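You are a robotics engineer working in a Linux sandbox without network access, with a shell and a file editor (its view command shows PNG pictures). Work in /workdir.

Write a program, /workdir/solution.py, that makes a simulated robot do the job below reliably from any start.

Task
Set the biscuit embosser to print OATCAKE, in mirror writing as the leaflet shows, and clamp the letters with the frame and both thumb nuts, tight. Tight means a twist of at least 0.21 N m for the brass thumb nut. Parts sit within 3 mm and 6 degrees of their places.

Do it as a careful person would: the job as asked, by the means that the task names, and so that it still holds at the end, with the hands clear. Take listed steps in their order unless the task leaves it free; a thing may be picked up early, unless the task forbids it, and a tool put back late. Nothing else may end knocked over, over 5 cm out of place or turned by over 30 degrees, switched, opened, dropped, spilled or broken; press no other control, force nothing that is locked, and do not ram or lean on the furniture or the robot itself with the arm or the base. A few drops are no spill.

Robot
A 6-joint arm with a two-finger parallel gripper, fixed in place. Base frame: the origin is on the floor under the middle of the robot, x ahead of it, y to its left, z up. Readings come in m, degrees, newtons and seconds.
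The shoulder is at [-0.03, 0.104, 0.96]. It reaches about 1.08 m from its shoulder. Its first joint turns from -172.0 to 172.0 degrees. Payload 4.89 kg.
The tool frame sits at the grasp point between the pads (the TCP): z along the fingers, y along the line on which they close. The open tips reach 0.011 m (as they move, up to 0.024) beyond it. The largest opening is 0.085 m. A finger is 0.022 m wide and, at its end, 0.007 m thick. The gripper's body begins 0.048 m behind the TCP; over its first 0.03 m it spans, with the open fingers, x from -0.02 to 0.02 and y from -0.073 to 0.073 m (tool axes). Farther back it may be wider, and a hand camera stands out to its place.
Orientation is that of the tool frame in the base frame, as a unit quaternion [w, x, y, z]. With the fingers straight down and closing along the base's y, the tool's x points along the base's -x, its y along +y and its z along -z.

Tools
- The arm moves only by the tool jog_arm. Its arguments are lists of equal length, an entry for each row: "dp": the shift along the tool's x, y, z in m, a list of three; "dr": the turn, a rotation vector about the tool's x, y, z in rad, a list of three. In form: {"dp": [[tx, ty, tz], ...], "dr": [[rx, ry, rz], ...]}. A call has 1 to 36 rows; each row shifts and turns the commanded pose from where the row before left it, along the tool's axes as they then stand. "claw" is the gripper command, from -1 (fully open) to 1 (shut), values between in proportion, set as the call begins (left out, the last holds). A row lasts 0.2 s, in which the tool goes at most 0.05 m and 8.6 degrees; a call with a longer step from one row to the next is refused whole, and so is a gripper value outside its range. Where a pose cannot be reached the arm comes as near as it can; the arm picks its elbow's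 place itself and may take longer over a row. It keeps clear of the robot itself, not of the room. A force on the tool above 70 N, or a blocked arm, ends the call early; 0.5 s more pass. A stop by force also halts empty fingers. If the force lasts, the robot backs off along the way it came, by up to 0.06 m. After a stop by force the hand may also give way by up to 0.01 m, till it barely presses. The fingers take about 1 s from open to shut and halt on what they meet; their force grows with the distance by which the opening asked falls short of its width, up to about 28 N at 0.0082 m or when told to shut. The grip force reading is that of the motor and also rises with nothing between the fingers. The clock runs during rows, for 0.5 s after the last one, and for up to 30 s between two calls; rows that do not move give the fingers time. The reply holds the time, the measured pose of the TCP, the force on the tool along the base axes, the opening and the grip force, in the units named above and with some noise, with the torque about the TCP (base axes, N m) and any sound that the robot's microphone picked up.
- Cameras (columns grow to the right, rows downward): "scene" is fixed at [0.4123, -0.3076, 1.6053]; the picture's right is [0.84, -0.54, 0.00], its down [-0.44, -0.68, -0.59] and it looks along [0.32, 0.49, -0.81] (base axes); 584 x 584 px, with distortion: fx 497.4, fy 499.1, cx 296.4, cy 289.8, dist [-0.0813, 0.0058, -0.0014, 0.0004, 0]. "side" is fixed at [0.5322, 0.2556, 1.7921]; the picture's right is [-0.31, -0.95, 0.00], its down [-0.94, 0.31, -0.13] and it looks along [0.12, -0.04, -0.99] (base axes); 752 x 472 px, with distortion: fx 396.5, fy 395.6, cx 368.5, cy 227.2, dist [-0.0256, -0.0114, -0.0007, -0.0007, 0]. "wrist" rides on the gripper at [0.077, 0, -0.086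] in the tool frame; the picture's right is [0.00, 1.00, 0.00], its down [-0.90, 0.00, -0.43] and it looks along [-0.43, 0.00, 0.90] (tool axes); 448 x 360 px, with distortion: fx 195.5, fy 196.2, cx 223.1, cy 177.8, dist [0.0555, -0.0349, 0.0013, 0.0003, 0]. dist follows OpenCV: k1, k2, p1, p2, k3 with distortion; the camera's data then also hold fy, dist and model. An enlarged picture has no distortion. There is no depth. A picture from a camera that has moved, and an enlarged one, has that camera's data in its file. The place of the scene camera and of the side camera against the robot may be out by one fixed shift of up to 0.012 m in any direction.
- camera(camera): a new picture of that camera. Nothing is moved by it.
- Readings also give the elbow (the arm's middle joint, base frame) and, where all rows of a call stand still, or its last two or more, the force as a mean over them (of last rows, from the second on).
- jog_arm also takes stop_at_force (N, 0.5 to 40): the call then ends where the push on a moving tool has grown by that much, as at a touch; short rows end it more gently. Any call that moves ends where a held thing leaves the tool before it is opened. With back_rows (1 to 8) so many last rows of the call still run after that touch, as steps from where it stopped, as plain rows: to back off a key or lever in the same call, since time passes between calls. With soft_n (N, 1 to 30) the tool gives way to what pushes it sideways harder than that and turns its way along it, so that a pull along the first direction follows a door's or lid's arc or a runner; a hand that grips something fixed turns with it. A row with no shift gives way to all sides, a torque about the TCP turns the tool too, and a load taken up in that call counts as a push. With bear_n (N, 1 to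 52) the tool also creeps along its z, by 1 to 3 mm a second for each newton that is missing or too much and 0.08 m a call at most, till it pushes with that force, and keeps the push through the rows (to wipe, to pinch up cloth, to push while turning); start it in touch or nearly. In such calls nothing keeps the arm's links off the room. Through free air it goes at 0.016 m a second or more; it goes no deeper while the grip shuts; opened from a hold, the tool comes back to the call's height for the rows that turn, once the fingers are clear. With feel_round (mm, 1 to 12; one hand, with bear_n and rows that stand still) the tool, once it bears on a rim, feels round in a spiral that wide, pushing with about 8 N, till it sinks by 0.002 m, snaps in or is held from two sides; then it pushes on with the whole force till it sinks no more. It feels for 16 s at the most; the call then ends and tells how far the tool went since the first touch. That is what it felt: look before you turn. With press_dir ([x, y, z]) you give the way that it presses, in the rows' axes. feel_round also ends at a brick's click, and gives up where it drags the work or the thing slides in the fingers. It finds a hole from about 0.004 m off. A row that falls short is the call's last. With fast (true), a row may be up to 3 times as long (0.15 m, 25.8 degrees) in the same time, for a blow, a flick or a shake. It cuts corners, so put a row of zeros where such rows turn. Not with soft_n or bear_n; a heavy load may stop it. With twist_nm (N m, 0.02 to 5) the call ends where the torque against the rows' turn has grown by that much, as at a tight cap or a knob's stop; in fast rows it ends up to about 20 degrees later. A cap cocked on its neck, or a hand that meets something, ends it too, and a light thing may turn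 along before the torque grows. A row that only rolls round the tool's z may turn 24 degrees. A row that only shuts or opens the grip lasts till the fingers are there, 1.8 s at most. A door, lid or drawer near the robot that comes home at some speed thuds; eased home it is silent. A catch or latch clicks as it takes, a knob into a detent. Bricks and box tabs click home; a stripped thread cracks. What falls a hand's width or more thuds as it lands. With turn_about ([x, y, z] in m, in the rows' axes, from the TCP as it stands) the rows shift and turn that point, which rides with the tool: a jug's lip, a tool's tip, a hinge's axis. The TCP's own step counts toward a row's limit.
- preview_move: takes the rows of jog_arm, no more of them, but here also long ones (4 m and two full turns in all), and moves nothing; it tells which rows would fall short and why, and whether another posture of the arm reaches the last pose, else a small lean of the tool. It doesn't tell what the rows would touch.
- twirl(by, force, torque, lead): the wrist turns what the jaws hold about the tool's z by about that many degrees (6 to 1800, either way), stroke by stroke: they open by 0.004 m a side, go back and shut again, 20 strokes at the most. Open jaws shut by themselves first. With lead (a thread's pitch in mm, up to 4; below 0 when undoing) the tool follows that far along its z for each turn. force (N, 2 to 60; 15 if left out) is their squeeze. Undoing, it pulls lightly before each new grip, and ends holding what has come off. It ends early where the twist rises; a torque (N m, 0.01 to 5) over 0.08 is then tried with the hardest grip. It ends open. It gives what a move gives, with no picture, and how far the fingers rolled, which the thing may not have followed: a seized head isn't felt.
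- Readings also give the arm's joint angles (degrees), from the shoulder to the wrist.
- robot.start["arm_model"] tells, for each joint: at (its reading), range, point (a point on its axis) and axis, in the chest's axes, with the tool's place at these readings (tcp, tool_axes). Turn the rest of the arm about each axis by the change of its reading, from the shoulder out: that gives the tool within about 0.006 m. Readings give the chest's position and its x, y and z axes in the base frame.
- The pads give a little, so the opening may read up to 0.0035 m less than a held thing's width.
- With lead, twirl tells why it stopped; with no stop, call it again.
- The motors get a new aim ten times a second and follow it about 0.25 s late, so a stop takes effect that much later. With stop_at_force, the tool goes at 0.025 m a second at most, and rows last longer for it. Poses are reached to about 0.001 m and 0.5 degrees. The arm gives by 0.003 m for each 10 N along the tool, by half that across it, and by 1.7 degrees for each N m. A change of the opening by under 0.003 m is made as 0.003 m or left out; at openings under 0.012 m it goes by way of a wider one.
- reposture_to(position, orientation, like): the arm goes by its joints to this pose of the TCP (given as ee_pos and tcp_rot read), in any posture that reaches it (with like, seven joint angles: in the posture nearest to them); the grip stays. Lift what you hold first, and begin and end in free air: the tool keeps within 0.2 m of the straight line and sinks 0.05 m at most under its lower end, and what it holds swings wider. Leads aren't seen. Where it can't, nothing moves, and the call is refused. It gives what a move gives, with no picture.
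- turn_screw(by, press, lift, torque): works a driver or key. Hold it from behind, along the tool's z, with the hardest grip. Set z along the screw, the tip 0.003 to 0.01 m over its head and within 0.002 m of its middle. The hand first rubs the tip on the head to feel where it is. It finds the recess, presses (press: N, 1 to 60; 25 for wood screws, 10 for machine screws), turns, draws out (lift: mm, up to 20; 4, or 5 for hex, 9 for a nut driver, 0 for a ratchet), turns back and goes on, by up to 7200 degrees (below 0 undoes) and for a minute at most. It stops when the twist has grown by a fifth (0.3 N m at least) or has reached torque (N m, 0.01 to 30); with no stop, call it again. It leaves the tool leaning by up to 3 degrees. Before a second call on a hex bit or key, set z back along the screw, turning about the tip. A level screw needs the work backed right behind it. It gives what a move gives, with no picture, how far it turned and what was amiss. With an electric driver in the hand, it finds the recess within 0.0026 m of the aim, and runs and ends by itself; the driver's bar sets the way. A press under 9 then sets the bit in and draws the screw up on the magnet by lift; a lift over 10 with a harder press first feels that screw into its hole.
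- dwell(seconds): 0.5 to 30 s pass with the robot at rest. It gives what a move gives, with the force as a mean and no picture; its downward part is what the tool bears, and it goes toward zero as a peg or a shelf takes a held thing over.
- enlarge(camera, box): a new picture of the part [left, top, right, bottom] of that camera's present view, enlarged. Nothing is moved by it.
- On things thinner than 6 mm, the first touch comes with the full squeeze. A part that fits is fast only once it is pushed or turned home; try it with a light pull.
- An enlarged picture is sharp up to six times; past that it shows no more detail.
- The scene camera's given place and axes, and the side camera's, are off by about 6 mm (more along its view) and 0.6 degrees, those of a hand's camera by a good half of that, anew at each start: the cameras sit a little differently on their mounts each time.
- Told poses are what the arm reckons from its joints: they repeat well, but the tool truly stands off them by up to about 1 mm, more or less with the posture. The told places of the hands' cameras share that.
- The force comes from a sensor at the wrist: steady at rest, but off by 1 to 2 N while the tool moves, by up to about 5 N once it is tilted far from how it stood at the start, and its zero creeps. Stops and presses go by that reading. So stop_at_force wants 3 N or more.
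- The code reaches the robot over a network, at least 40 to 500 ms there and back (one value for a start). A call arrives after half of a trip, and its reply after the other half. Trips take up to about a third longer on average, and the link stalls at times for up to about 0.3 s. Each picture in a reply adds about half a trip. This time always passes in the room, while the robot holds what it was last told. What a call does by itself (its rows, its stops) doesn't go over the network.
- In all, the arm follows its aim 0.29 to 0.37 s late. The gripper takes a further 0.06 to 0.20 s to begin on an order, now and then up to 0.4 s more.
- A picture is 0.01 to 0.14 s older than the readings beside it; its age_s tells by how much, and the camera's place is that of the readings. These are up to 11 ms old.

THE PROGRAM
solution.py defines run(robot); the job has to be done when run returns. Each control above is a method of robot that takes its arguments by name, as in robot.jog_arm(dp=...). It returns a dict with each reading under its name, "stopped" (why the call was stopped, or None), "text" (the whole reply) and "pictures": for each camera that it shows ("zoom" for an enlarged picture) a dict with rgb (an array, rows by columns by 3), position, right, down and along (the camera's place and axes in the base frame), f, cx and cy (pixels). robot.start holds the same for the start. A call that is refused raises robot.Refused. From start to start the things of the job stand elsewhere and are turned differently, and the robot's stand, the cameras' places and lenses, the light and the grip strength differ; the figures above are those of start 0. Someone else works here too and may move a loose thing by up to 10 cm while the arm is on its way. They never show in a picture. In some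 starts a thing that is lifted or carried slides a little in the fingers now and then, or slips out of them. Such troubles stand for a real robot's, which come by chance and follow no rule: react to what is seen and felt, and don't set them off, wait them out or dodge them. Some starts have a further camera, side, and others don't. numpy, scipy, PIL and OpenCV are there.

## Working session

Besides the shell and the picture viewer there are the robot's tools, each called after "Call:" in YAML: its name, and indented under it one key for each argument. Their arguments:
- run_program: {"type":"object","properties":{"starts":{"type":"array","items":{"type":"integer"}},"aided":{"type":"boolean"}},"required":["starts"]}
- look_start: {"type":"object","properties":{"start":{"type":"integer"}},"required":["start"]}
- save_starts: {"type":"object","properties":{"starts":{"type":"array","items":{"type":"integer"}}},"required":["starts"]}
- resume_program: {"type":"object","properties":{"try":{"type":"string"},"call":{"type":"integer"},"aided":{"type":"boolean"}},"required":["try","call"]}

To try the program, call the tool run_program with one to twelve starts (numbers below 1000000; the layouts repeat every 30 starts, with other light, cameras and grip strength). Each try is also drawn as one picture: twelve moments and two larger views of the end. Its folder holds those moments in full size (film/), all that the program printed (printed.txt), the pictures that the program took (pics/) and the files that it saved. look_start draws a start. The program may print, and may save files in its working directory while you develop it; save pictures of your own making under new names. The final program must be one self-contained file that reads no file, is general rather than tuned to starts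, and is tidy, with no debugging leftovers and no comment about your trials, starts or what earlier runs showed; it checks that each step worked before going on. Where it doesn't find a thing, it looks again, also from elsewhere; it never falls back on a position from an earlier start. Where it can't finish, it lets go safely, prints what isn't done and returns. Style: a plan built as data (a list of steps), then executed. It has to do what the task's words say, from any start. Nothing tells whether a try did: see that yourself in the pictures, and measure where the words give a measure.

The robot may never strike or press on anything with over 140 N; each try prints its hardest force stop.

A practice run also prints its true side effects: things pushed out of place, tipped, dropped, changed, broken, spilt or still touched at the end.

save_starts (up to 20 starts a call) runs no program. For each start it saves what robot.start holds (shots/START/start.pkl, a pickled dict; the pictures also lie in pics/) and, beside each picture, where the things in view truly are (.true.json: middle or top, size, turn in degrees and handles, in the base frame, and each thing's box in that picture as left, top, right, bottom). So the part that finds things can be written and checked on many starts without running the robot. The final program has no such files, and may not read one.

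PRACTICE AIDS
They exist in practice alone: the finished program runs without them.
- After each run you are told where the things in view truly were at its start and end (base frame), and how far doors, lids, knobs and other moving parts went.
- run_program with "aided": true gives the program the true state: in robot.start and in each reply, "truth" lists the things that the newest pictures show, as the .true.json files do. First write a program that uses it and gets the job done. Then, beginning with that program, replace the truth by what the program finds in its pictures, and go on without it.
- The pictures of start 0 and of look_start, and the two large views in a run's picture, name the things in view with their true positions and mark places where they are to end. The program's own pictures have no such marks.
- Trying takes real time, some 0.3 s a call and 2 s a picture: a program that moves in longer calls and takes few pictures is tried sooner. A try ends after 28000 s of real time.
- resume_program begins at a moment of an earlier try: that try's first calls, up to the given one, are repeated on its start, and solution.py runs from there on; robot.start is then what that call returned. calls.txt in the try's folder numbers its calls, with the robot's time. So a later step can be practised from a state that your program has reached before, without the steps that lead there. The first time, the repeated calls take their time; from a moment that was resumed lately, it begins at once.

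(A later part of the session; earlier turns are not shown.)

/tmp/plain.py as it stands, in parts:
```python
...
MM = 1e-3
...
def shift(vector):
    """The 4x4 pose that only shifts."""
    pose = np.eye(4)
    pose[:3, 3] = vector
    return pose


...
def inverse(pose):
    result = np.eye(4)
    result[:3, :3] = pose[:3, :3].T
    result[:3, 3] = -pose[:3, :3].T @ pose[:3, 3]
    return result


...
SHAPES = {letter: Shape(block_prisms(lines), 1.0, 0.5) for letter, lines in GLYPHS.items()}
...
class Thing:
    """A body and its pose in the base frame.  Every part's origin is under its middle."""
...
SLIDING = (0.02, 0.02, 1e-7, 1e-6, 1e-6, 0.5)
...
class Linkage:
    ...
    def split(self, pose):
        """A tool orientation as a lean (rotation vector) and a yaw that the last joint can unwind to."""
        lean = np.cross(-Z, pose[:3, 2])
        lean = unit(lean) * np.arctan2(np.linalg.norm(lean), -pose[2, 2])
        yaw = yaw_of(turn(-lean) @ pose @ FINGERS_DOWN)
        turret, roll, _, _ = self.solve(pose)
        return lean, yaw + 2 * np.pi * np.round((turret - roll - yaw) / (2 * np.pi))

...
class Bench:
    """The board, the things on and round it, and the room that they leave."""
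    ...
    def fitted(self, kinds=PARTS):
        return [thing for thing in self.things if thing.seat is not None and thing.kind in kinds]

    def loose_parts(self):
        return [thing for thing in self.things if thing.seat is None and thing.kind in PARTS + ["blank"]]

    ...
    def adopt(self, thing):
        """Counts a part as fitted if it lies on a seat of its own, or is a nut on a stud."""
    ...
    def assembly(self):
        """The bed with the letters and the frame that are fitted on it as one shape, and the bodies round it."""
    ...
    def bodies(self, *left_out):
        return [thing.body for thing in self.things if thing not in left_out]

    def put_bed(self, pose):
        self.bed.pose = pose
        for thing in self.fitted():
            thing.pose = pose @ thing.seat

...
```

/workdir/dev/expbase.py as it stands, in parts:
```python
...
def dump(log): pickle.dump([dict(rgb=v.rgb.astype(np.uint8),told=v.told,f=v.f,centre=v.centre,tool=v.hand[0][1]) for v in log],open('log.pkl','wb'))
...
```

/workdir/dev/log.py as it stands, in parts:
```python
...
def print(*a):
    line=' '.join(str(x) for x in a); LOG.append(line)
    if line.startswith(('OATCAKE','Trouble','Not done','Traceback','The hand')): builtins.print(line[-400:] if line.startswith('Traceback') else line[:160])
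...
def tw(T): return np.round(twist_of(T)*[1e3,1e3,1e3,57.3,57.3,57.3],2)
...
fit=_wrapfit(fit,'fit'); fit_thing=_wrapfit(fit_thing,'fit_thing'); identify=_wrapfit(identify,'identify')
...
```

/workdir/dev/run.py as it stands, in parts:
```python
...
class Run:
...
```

```bash
cd /workdir/dev && cat > b1.py <<'E'
from f2 import *
import glob
from multiprocessing import Pool
def one(d):
    R=Run(d.split('/')[-1]); out=[]; sc=[]
    for n,f in enumerate(R.fits):
        if f['kind']=='assembly' and f['rest'][-1][0]==2.5: sc.append(f['score'])
        if f['kind']!='bed' or not f['rest'] : continue
        k,g,p,V,O=R.fit(n)
        B=Bench(R.D['board'],None); B.things=[Thing('bed',g)]+[Thing(k,q) for k,q in f['others']]
        for t in B.loose_parts(): B.adopt(t)
        if not B.fitted(): continue
        shape,others=B.assembly()
        q,s=fit(shape,g,V,others,SLIDING,(2.5,1.2,0.6))
        q2,s2=fit(SHAPES['bed'],q,V,O,SLIDING,(1.2,0.6))
        out.append((n,len(B.fitted()),tw(inverse(g)@p)[[0,1,5]],f['score'],tw(inverse(g)@q)[[0,1,5]],s,tw(inverse(g)@q2)[[0,1,5]],s2))
    return d[-13:],out,sc
if __name__=='__main__':
    with Pool(2) as P:
        for name,out,sc in P.imap(one,sorted(glob.glob('/workdir/runs/02[68]_*'))):
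            if not out: continue
            print(name,len(out),'bed min %.2f new min %.2f asm min %.2f'%(min(o[3] for o in out),min(o[7] for o in out),min(sc or [9])))
            for o in out:
                if np.abs(o[2]-o[6]).max()>0.4: print('    ',o[0],o[1],o[2],'%.2f'%o[3],o[4],'%.2f'%o[5],o[6],'%.2f'%o[7])
E
time python3 b1.py
```

```text
/026_start100 12 bed min 0.77 new min 0.65 asm min 0.56
     34 6 [-0.6   0.11 -0.18] 0.78 [-1.12 -0.59 -0.32] 0.71 [-0.78 -0.46 -0.5 ] 0.65
/026_start101 12 bed min 0.80 new min 0.77 asm min 0.62
/026_start104 13 bed min 0.74 new min 0.74 asm min 0.59
/026_start107 13 bed min 0.63 new min 0.62 asm min 0.59
     14 2 [0.03 0.25 0.24] 0.83 [-0.12 -0.27  0.36] 0.77 [-0.1  -0.17  0.26] 0.73
s/026_start79 14 bed min 0.83 new min 0.76 asm min 0.56
     38 6 [-0.2  0.6  0.1] 0.86 [-0.82  0.2  -0.09] 0.82 [-1.1   0.58  0.08] 0.86
s/026_start86 14 bed min 0.68 new min 0.58 asm min 0.57
     23 2 [-0.63  1.12 -0.19] 0.68 [-0.73  0.76 -0.24] 0.56 [-0.59  0.61 -0.2 ] 0.62
     28 4 [0.54 0.15 0.11] 0.76 [ 0.51 -0.33 -0.19] 0.76 [ 0.67 -0.35 -0.1 ] 0.71
     35 5 [ 2.09 -0.77 -0.43] 0.80 [ 0.46 -1.05 -0.29] 0.69 [ 0.53 -1.12 -0.52] 0.58
     36 5 [ 1.95  0.3  -0.03] 0.75 [-1.85 -0.02  0.09] 0.70 [-2.13  0.02 -0.07] 0.69
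     40 6 [-0.2  -0.23 -0.24] 0.79 [-0.29 -0.89 -0.22] 0.69 [-0.41 -0.79 -0.41] 0.64
s/026_start92 12 bed min 0.79 new min 0.73 asm min 0.67
     20 3 [ 0.31 -0.52 -0.08] 0.79 [ 1.06 -0.67 -0.15] 0.74 [ 1.11 -0.59 -0.12] 0.73
     24 4 [ 0.1  -0.2  -0.13] 0.80 [-0.5  -0.49 -0.17] 0.77 [-0.39 -0.15 -0.1 ] 0.84
     28 5 [-0.09  0.03  0.09] 0.83 [-0.59 -0.22  0.09] 0.76 [-1.25 -0.08  0.05] 0.83
s/026_start93 15 bed min 0.70 new min 0.56 asm min 0.58
     23 4 [0.4  0.83 0.15] 0.80 [ 0.36  0.26 -0.01] 0.76 [ 0.6   0.24 -0.01] 0.70
     26 4 [ 1.75 -0.57 -0.45] 0.81 [ 0.36 -0.72 -0.2 ] 0.68 [ 0.28 -0.74 -0.41] 0.66
     27 4 [1.2  0.06 0.13] 0.82 [-1.64 -0.26  0.27] 0.73 [-1.85 -0.04  0.2 ] 0.76
     31 5 [ 2.45  0.14 -0.16] 0.85 [-0.29 -0.39 -0.11] 0.68 [-0.91 -0.14 -0.25] 0.71
     32 5 [1.25 0.11 0.01] 0.88 [-2.67 -0.49  0.06] 0.70 [-2.86 -0.55 -0.07] 0.56
     33 6 [-0.33  1.33  0.17] 0.79 [-0.61  0.46 -0.02] 0.68 [-0.68  0.89  0.15] 0.61
     38 6 [ 1.43 -0.31 -0.2 ] 0.80 [-0.44 -1.1  -0.24] 0.70 [-0.39 -1.06 -0.42] 0.66
     39 6 [ 0.85 -0.08  0.  ] 0.81 [-1.83 -0.9  -0.03] 0.67 [-2.71 -0.77 -0.07] 0.58
s/026_start94 12 bed min 0.72 new min 0.66 asm min 0.61
     11 2 [-0.15  0.17 -0.04] 0.82 [-0.11 -0.44  0.05] 0.74 [-0.09 -0.43 -0.12] 0.73
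     16 2 [-0.38 -0.1  -0.02] 0.81 [-0.26 -0.7  -0.04] 0.68 [-0.23 -0.63 -0.07] 0.67
     27 5 [-0.03  0.34 -0.17] 0.83 [ 0.49 -0.37 -0.54] 0.73 [ 0.1  -0.4  -0.52] 0.72
     31 6 [ 0.08 -0.06 -0.05] 0.82 [ 0.68 -0.5  -0.31] 0.79 [ 0.29 -0.54 -0.31] 0.73
     34 6 [ 0.8  -0.06 -0.38] 0.87 [ 0.64 -0.68 -0.36] 0.80 [ 0.7  -0.66 -0.41] 0.80
s/026_start95 12 bed min 0.77 new min 0.64 asm min 0.59
s/026_start97 12 bed min 0.81 new min 0.81 asm min 0.63
s/026_start98 13 bed min 0.80 new min 0.80 asm min 0.58
/028_start102 16 bed min 0.75 new min 0.61 asm min 0.63
     31 4 [ 0.59  0.12 -0.16] 0.83 [ 0.16 -0.26 -0.08] 0.76 [ 0.1  -0.05 -0.03] 0.61
/028_start103 12 bed min 0.69 new min 0.69 asm min 0.58
     17 3 [-0.52  0.01 -0.01] 0.80 [-0.01 -0.    0.02] 0.75 [-0.07  0.01  0.  ] 0.81
/028_start106 13 bed min 0.84 new min 0.82 asm min 0.55
/028_start107 13 bed min 0.66 new min 0.64 asm min 0.57
     27 6 [2.35 0.06 0.02] 0.72 [-0.02 -0.1  -0.1 ] 0.75 [-0.47  0.07  0.02] 0.64
/028_start108 12 bed min 0.68 new min 0.70 asm min 0.66
/028_start110 13 bed min 0.70 new min 0.59 asm min 0.60
     18 1 [0.09 0.74 0.22] 0.77 [ 0.08 -0.15  0.12] 0.77 [-0.01 -0.1   0.16] 0.73
     21 1 [-0.56  0.2  -0.05] 0.79 [-0.63 -0.68 -0.05] 0.75 [-0.63 -0.65  0.07] 0.66
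     22 2 [-0.72 -0.11 -0.03] 0.76 [-0.64 -1.    0.43] 0.75 [-0.9  -0.8   0.17] 0.66
     27 2 [-0.04 -0.55  0.11] 0.76 [-0.09 -1.35  0.57] 0.71 [-0.16 -1.23  0.6 ] 0.67
     31 3 [0.75 0.27 0.09] 0.78 [ 0.78 -0.49 -0.27] 0.70 [ 0.84 -0.47 -0.25] 0.72
     32 4 [0.03 0.57 0.17] 0.77 [ 0.14 -0.31 -0.33] 0.79 [ 0.13 -0.29 -0.27] 0.70
     36 5 [-0.2   1.    0.25] 0.75 [ 0.01  0.27 -0.28] 0.77 [-0.13  0.1  -0.31] 0.72
     41 5 [-1.2  -0.28 -0.56] 0.81 [-0.1  -0.77 -0.54] 0.71 [-0.46 -0.54 -0.52] 0.59
     42 6 [ 0.93 -0.02  0.1 ] 0.82 [ 0.72 -0.66 -0.11] 0.71 [ 0.79 -0.73 -0.34] 0.72
     45 6 [ 2.    0.1  -0.02] 0.79 [-0.75 -0.39 -0.02] 0.71 [-0.32 -0.23 -0.2 ] 0.70
     46 6 [ 1.83  0.03 -0.13] 0.70 [-2.6  -0.32  0.01] 0.73 [-2.48 -0.33 -0.19] 0.65
s/028_start47 13 bed min 0.76 new min 0.69 asm min 0.49
     28 6 [-0.05  0.32  0.11] 0.85 [-0.25 -0.06  0.1 ] 0.69 [-0.64  0.2   0.22] 0.70
     31 6 [-0.28 -0.46 -0.1 ] 0.79 [-0.8  -0.95 -0.11] 0.75 [-0.42 -0.89 -0.22] 0.69
s/028_start90 12 bed min 0.71 new min 0.67 asm min 0.58
     24 3 [ 1.21  0.03 -0.08] 0.71 [ 2.29 -0.16 -0.18] 0.73 [ 2.47  0.05 -0.06] 0.67
     25 4 [-0.02  0.99  0.49] 0.73 [ 0.04 -0.    0.2 ] 0.78 [-0.03 -0.06  0.02] 0.71
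s/028_start91 13 bed min 0.74 new min 0.62 asm min 0.55
     45 6 [ 1.6  -0.09 -0.06] 0.79 [-0.22 -0.3   0.09] 0.72 [-0.09 -0.1  -0.05] 0.81
s/028_start96 13 bed min 0.72 new min 0.75 asm min 0.61
s/028_start99 14 bed min 0.74 new min 0.76 asm min 0.65
real	1m22.072s
user	2m39.772s
sys	0m2.865s
```

```bash
cd /workdir && sed -n '/fit22 /,/fit48 /p' runs/026_start93/log.txt | cut -c1-190; cd dev && python3 run.py 026_start93 g31 31
```

```text
       fit22 bed v [40, 41] [ 0.1  -0.37 -0.   -0.   -0.    0.11] 0.84
#141 t221 v42 lower 0.003 0
     #142 {'dp': 8, 'stop_at_force': 6} p [915.3 178.3 805.7] F [-1.2, 0.3, -2.0] T [0.02, -0.01, -0.04] w 0.026 stopped in row 7: the force on the tool changed by as much as was aske
     #143 {'dp': 4, 'bear_n': 8} p [915.1 178.  799.1] F [-5.9, -0.9, 9.6] T [-0.04, 0.23, -0.06] w 0.026 None
#143 t224 v42   lowered [-0.23  0.56  0.22  0.08  0.05 -0.4 ]
       fit23 bed v [42, 43] [ 0.4   0.83 -0.    0.    0.    0.15] 0.80
       fit24 E v [42] [-0.17 -0.46 -0.    0.    0.    0.21] 0.88
#147 t228 v44 set_block 5
#147 t228 v44 pick K grip(c0.0 w26) 0.042
       fit25 K v [44] [-0.24  0.33  0.   -0.   -0.    0.  ] 0.88
#156 t244 v46   hold change [ 0.31  0.05  0.03 -0.03  0.    0.19] total [ 0.07  0.05 -0.17 -0.03  0.    0.19] v 45 [0.73, 0.76, 0.19, 0.27, 0.27, 0.78, 0.77, 0.54, 0.76]
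       fit26 bed v [46, 47] [ 1.75 -0.57 -0.   -0.   -0.   -0.45] 0.81
#163 t253 v48 lower 0.003 0
     #164 {'dp': 8, 'stop_at_force': 6} p [915.4 151.4 806.3] F [-1.2, 0.5, 0.4] T [-0.02, -0.14, 0.0] w 0.026 stopped in row 6: the force on the tool changed by as much as was aske
     #165 {'dp': 4, 'bear_n': 8} p [915.4 151.3 806.1] F [-4.7, 2.0, 7.1] T [0.03, -0.08, 0.03] w 0.026 None
#165 t256 v48   lowered [ 0.8   0.09 -6.63 -0.05  0.25 -0.08]
#168 t260 v49   hold change [-0.02  0.05  0.03 -0.02 -0.01  0.02] total [ 0.05  0.1  -0.15 -0.05 -0.01  0.21] v 48 [0.74, 0.74, 0.74, 0.59, 0.32, 0.78, 0.78, 0.54, 0.67]
       fit27 bed v [49, 50] [ 1.2   0.06 -0.    0.   -0.    0.13] 0.82
#175 t268 v51 lower 0.003 1
     #176 {'dp': 8, 'stop_at_force': 6} p [915.4 149.8 807.7] F [-0.6, 0.1, 0.2] T [-0.03, -0.05, -0.03] w 0.026 stopped in row 6: the force on the tool changed by as much as was aske
     #177 {'dp': 4, 'bear_n': 8} p [915.6 149.8 807.6] F [-2.3, 0.5, 8.3] T [-0.09, 0.03, -0.04] w 0.026 None
     #178 {'dp': 4, 'bear_n': 5, 'feel_round': 4} p [914.6 151.5 799.6] F [-0.6, -0.3, 1.5] T [0.01, -0.04, 0.0] w 0.026 stopped in row 4: it sank and bears again, or is held from two sides;
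#178 t275 v51   lowered [ 2.22 -0.6  -0.16 -1.08  0.48 -0.21]
       fit28 bed v [51, 52] [-0.21  0.82 -0.    0.   -0.    0.15] 0.80
       fit29 K v [51] [ 0.   -0.69  0.    0.   -0.   -0.24] 0.88
#182 t278 v53 set_block 4
#182 t278 v53 pick A grip(c0.0 w26) 0.042
       fit30 A v [53] [-0.09  0.51  0.    0.   -0.    0.26] 0.89
#191 t293 v55   hold change [-0.32  0.08  0.01 -0.02 -0.05 -0.06] total [-0.88  0.08 -0.09 -0.02 -0.05 -0.06] v 54 [0.83]
       fit31 bed v [55, 56] [ 2.45  0.14 -0.   -0.   -0.   -0.16] 0.85
#198 t302 v57 lower 0.003 0
     #199 {'dp': 8, 'stop_at_force': 6} p [915.  122.3 807.6] F [-0.2, -0.5, -0.3] T [0.08, 0.0, 0.0] w 0.026 stopped in row 6: the force on the tool changed by as much as was aske
     #200 {'dp': 4, 'bear_n': 8} p [915.3 122.3 807.4] F [-1.9, -0.1, 8.4] T [-0.01, 0.18, -0.02] w 0.026 None
#200 t305 v57   lowered [ 0.   -0.23 -8.01  0.02 -0.21  0.05]
#203 t309 v58   hold change [ 0.01  0.06  0.01 -0.02 -0.03 -0.05] total [-0.88  0.14 -0.08 -0.04 -0.07 -0.11] v 57 [0.82]
       fit32 bed v [58, 59] [ 1.25  0.11 -0.    0.   -0.    0.01] 0.88
#210 t317 v60 lower 0.003 1
     #211 {'dp': 8, 'stop_at_force': 6} p [915.3 121.2 807.7] F [-0.6, -0.2, 0.7] T [0.03, -0.09, -0.01] w 0.026 stopped in row 5: the force on the tool changed by as much as was aske
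     #212 {'dp': 4, 'bear_n': 8} p [915.5 121.2 807.5] F [-1.8, -0.5, 7.5] T [0.04, 0.04, -0.02] w 0.026 None
     #213 {'dp': 4, 'bear_n': 5, 'feel_round': 4} p [914.4 124.5 800.2] F [-0.4, 0.6, 1.0] T [-0.06, -0.07, -0.01] w 0.026 stopped in row 4: it sank and bears again, or is held from two side
#213 t326 v60   lowered [ 3.46 -1.16 -0.82 -1.18  0.66  0.1 ]
       fit33 bed v [60, 61] [-0.33  1.33 -0.   -0.   -0.    0.17] 0.79
       fit34 A v [60] [ 0.14 -1.05  0.    0.   -0.   -0.16] 0.88
#217 t329 v62 set_block 3
#217 t329 v62 restage C
#217 t329 v62 pick C grip(c0.5 w26) 0.042
       fit35 C v [62] [ 0.37  0.81  0.   -0.   -0.    0.06] 0.91
#224 t342 v63 set_down
     #227 {'dp': 10, 'stop_at_force': 4} p [ 883.5 -159.7  789.1] F [0.1, -0.6, 0.3] T [0.07, 0.01, 0.02] w 0.026 stopped in row 10: the force on the tool changed by as much as was ask
       fit36 C v [63] [-0.61  0.78 -0.   -0.   -0.   -0.05] 0.82
#231 t354 v64 pick C grip(c0.0 w26) 0.042
       fit37 C v [64] [ 0.39 -0.04  0.   -0.   -0.   -0.08] 0.93
#240 t367 v66   hold change [ 0.17  0.13 -0.   -0.02 -0.02 -0.05] total [ 0.28  0.13 -0.2  -0.02 -0.02 -0.05] v 65 [0.68, 0.69, 0.68, 0.24, 0.19, 0.66, 0.68, 0.44, 0.67]
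       fit38 bed v [66, 67] [ 1.43 -0.31 -0.    0.   -0.   -0.2 ] 0.80
#247 t376 v68 lower 0.003 0
     #248 {'dp': 8, 'stop_at_force': 6} p [915.7  99.2 806.5] F [0.3, 0.9, 0.4] T [-0.08, 0.13, 0.0] w 0.026 stopped in row 6: the force on the tool changed by as much as was aske
     #249 {'dp': 4, 'bear_n': 8} p [915.6  99.4 806.3] F [-2.4, 1.0, 7.0] T [-0.07, 0.11, -0.02] w 0.026 None
#249 t379 v68   lowered [ 0.83  0.23 -6.8  -0.14 -0.02  0.02]
#252 t383 v69   hold change [ 0.03 -0.02  0.01 -0.02 -0.01  0.03] total [ 0.3   0.11 -0.19 -0.05 -0.03 -0.02] v 68 [0.74, 0.73, 0.72, 0.26, 0.19, 0.75, 0.75, 0.35, 0.74]
       fit39 bed v [69, 70] [ 0.85 -0.08 -0.    0.   -0.    0.  ] 0.81
#257 t389 v71 lower 0.003 1
     #258 {'dp': 8, 'stop_at_force': 6} p [915.8  97.5 807.5] F [-0.3, 0.0, 0.2] T [0.01, -0.05, 0.0] w 0.026 stopped in row 6: the force on the tool changed by as much as was aske
     #259 {'dp': 4, 'bear_n': 8} p [915.9  97.6 807.4] F [-1.6, 0.4, 8.5] T [-0.07, 0.07, -0.02] w 0.026 None
     #260 {'dp': 4, 'bear_n': 5, 'feel_round': 4} p [914.6  99.9 799.9] F [-0.4, -0.2, 0.2] T [0.02, -0.02, -0.01] w 0.026 stopped in row 4: it sank and bears again, or is held from two side
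#260 t396 v71   lowered [ 2.15 -0.7  -0.41 -1.17  0.54 -0.01]
       fit40 assembly v [71, 72] [-0.35  0.12  0.    0.   -0.    0.22] 0.69
       fit41 C v [71] [ 0.14 -0.08  0.    0.   -0.   -0.51] 0.80
#264 t399 v73 check_letters
       fit42 assembly v [73, 74] [-0.43  0.14  0.    0.   -0.   -0.  ] 0.63
       fit43 A v [73, 74] [-0.28  0.08 -0.   -0.   -0.   -1.37] 0.85
       fit44 E v [73, 74] [ 0.54  0.35 -0.   -0.   -0.    0.48] 0.81
       fit45 A v [73, 74] [ 0.23 -0.47 -0.   -0.    0.    0.11] 0.81
       fit46 K v [73, 74] [ 0.02 -0.08 -0.   -0.   -0.    0.61] 0.75
       fit47 T v [73, 74] [-0.01  0.29 -0.    0.    0.   -0.22] 0.71
       fit48 O v [73, 74] [ 0.57  0.2  -0.   -0.   -0.   -0.88] 0.81
```

View /workdir/dev/a.png

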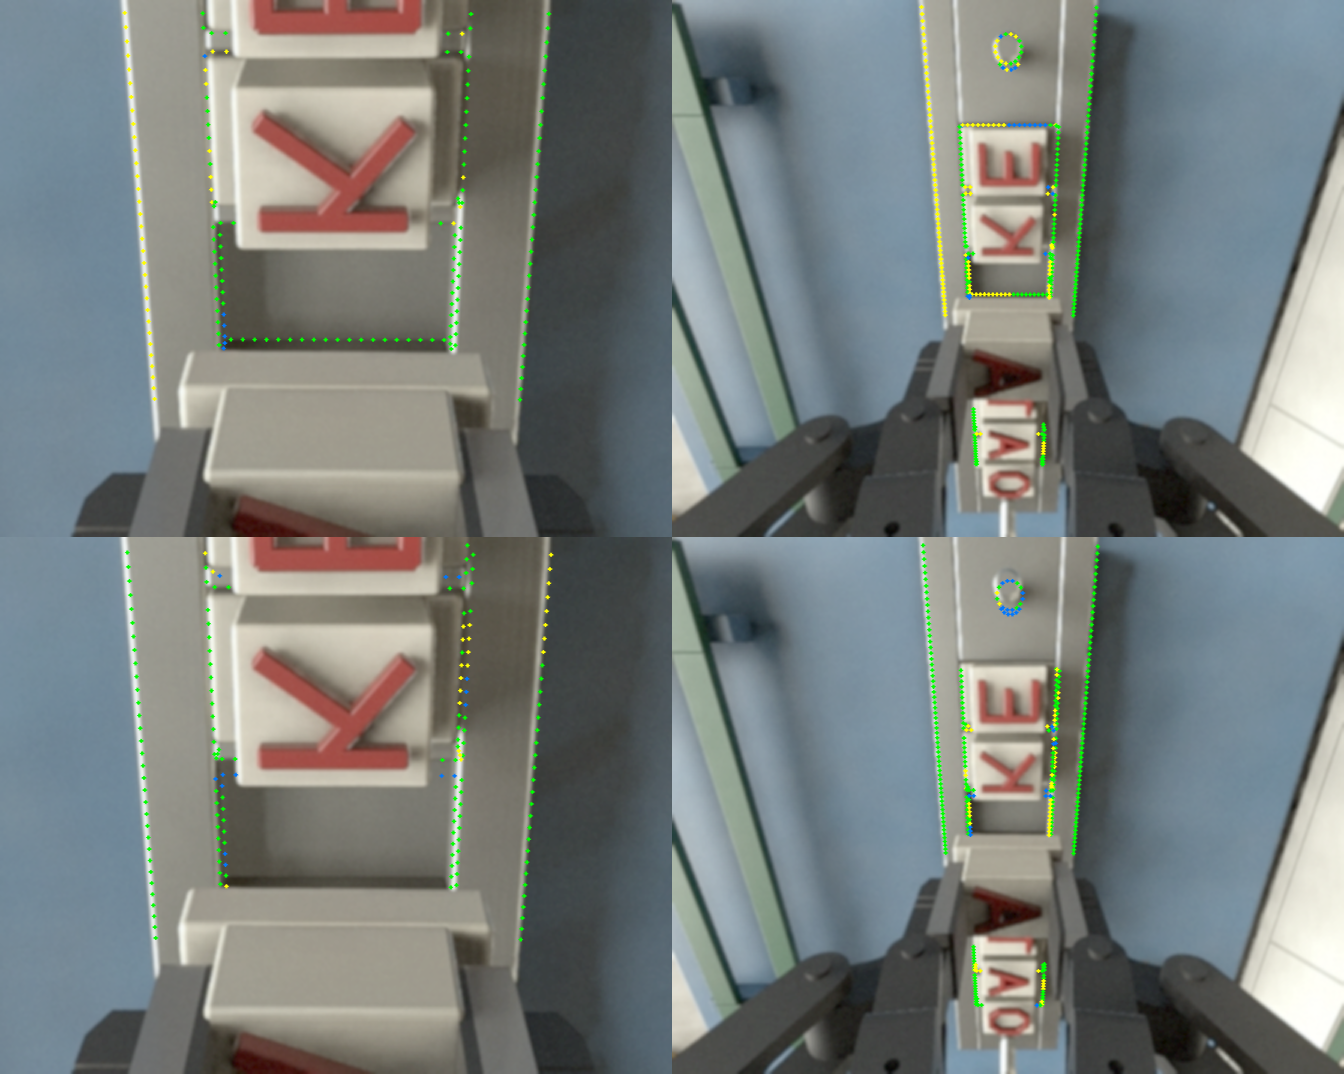

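```bash
cd /workdir/dev && cat > b2.py <<'E'
from f2 import *
import glob
from multiprocessing import Pool
def one(d):
    R=Run(d.split('/')[-1]); out=[]
    for n,f in enumerate(R.fits):
        if f['kind']!='bed' or not f['rest'] : continue
        k,g,p,V,O=R.fit(n)
        B=Bench(R.D['board'],None); B.things=[Thing('bed',g)]+[Thing(k,q) for k,q in f['others']]
        for t in B.loose_parts(): B.adopt(t)
        if not B.fitted(): continue
        shape,others=B.assembly()
        q,s=fit(shape,g,V,others,SLIDING,(2.5,1.2,0.6))
        B.put_bed(q); O2=B.bodies(B.bed)
        res=[(p,f['score']),(q,s)]
        for px in (0.1*MM,0.3*MM,0.02):
            rs=[fit(SHAPES['bed'],q@shift(Y*y*MM),V,O2,(px,)+SLIDING[1:],(1.2,0.6)) for y in (0,-1,1)]
            res.append(max(rs,key=lambda r:r[1]+0.03*(r is rs[0])))
        out.append(res)
    return d[-13:],out
if __name__=='__main__':
    A=[]
    with Pool(2) as P:
        for name,out in P.imap(one,sorted(glob.glob('/workdir/runs/02[68]_*'))):
            if out: A.append((name,out))
    pickle.dump(A,open('/tmp/b2.pkl','wb'))
    E=[]
    for name,out in A:
        ref=out[0][1][0]
        T=np.array([[tw(inverse(ref)@p)[[0,1,5]] for p,s in res] for res in out])
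        med=np.median(T[:,1:].reshape(-1,3),axis=0); e=T-med
        print(name,'  '.join(str(np.round(np.sqrt((e[:,j]**2).mean(0)),2)) for j in range(5)))
        if np.abs(e[:,1]).max()<3: E.append(e)
    E=np.concatenate(E); print(np.sqrt((E**2).mean(0))); print(np.percentile(np.abs(E),95,axis=0)); print(np.abs(E).max(0))
    S=np.array([[s for p,s in res] for _,out in A for res in out]); print(S.min(0),S.mean(0))
E
time python3 b2.py
```

```text
/026_start100 [0.31 0.26 0.08]  [0.18 0.4  0.14]  [0.18 0.24 0.08]  [0.21 0.24 0.08]  [0.3  0.24 0.08]
/026_start101 [0.26 0.16 0.05]  [0.27 0.19 0.08]  [0.27 0.2  0.05]  [0.27 0.2  0.05]  [0.29 0.2  0.05]
/026_start104 [0.4  0.4  0.15]  [0.28 0.31 0.11]  [0.29 0.39 0.15]  [0.34 0.39 0.15]  [0.41 0.39 0.15]
/026_start107 [0.26 0.31 0.12]  [0.27 0.19 0.16]  [0.26 0.32 0.09]  [0.25 0.32 0.1 ]  [0.26 0.32 0.1 ]
s/026_start79 [0.24 0.23 0.1 ]  [0.21 0.22 0.11]  [0.2  0.21 0.08]  [0.19 0.22 0.08]  [0.22 0.22 0.08]
s/026_start86 [1.2  0.4  0.24]  [0.29 0.4  0.17]  [0.28 0.4  0.23]  [0.28 0.39 0.21]  [0.28 0.4  0.23]
s/026_start92 [0.29 0.23 0.07]  [0.3  0.34 0.13]  [0.3  0.24 0.05]  [0.31 0.23 0.05]  [0.41 0.21 0.05]
s/026_start93 [1.82 0.2  0.12]  [0.35 0.48 0.13]  [0.33 0.2  0.1 ]  [0.32 0.2  0.1 ]  [0.33 0.2  0.1 ]
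s/026_start94 [0.31 0.17 0.13]  [0.35 0.39 0.16]  [0.34 0.22 0.1 ]  [0.3  0.22 0.1 ]  [0.33 0.22 0.1 ]
s/026_start95 [0.31 0.12 0.17]  [0.32 0.21 0.13]  [0.31 0.12 0.16]  [0.29 0.12 0.16]  [0.31 0.12 0.16]
s/026_start97 [0.37 0.18 0.06]  [0.44 0.12 0.09]  [0.41 0.13 0.06]  [0.37 0.21 0.08]  [0.37 0.22 0.08]
s/026_start98 [0.24 0.14 0.19]  [0.23 0.18 0.13]  [0.22 0.17 0.18]  [0.22 0.17 0.17]  [0.22 0.17 0.17]
/028_start102 [0.37 0.13 0.09]  [0.31 0.3  0.13]  [0.31 0.14 0.08]  [0.3  0.14 0.08]  [0.33 0.16 0.07]
/028_start103 [0.35 0.36 0.08]  [0.25 0.25 0.15]  [0.26 0.37 0.09]  [0.27 0.37 0.09]  [0.3  0.37 0.09]
/028_start106 [0.33 0.27 0.14]  [0.24 0.15 0.11]  [0.25 0.2  0.1 ]  [0.27 0.2  0.1 ]  [0.3  0.21 0.1 ]
/028_start107 [0.69 0.2  0.09]  [0.23 0.21 0.05]  [0.23 0.2  0.07]  [0.24 0.21 0.07]  [0.27 0.21 0.07]
/028_start108 [0.17 0.3  0.15]  [0.18 0.31 0.13]  [0.17 0.42 0.12]  [0.15 0.41 0.13]  [0.16 0.41 0.13]
/028_start110 [1.42 0.21 0.16]  [0.36 0.67 0.24]  [0.35 0.28 0.15]  [0.35 0.28 0.15]  [0.37 0.26 0.13]
s/028_start47 [0.32 0.22 0.11]  [0.34 0.27 0.12]  [0.29 0.36 0.11]  [0.28 0.35 0.11]  [0.33 0.35 0.12]
s/028_start90 [0.35 0.32 0.14]  [0.53 0.3  0.14]  [0.54 0.32 0.12]  [0.57 0.33 0.12]  [0.59 0.33 0.12]
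s/028_start91 [0.66 0.14 0.1 ]  [0.27 0.26 0.13]  [0.26 0.14 0.1 ]  [0.28 0.14 0.1 ]  [0.33 0.14 0.1 ]
s/028_start96 [0.34 0.26 0.08]  [0.41 0.34 0.16]  [0.38 0.24 0.09]  [0.33 0.24 0.09]  [0.35 0.24 0.09]
s/028_start99 [0.21 0.19 0.09]  [0.29 0.33 0.06]  [0.28 0.17 0.13]  [0.21 0.17 0.13]  [0.2  0.17 0.13]
[[0.65988769 0.24683976 0.12744455]
 [0.31106402 0.32198837 0.13410341]
 [0.30141014 0.26186028 0.11668448]
 [0.29715782 0.2616667  0.1156895 ]
 [0.32542035 0.26360116 0.11606741]]
[[0.791   0.46    0.25575]
 [0.575   0.59075 0.2715 ]
 [0.575   0.5115  0.25575]
 [0.54075 0.53    0.25   ]
 [0.56875 0.53    0.2515 ]]
[[4.205 0.98  0.39 ]
 [1.59  1.175 0.51 ]
 [1.61  1.03  0.39 ]
 [1.69  1.04  0.39 ]
 [1.77  1.03  0.39 ]]
[0.62842148 0.56116477 0.67192784 0.66195682 0.66148503] [0.81654242 0.77264808 0.81783883 0.82078538 0.82155873]
real	3m38.863s
user	7m8.515s
sys	0m3.606s
```

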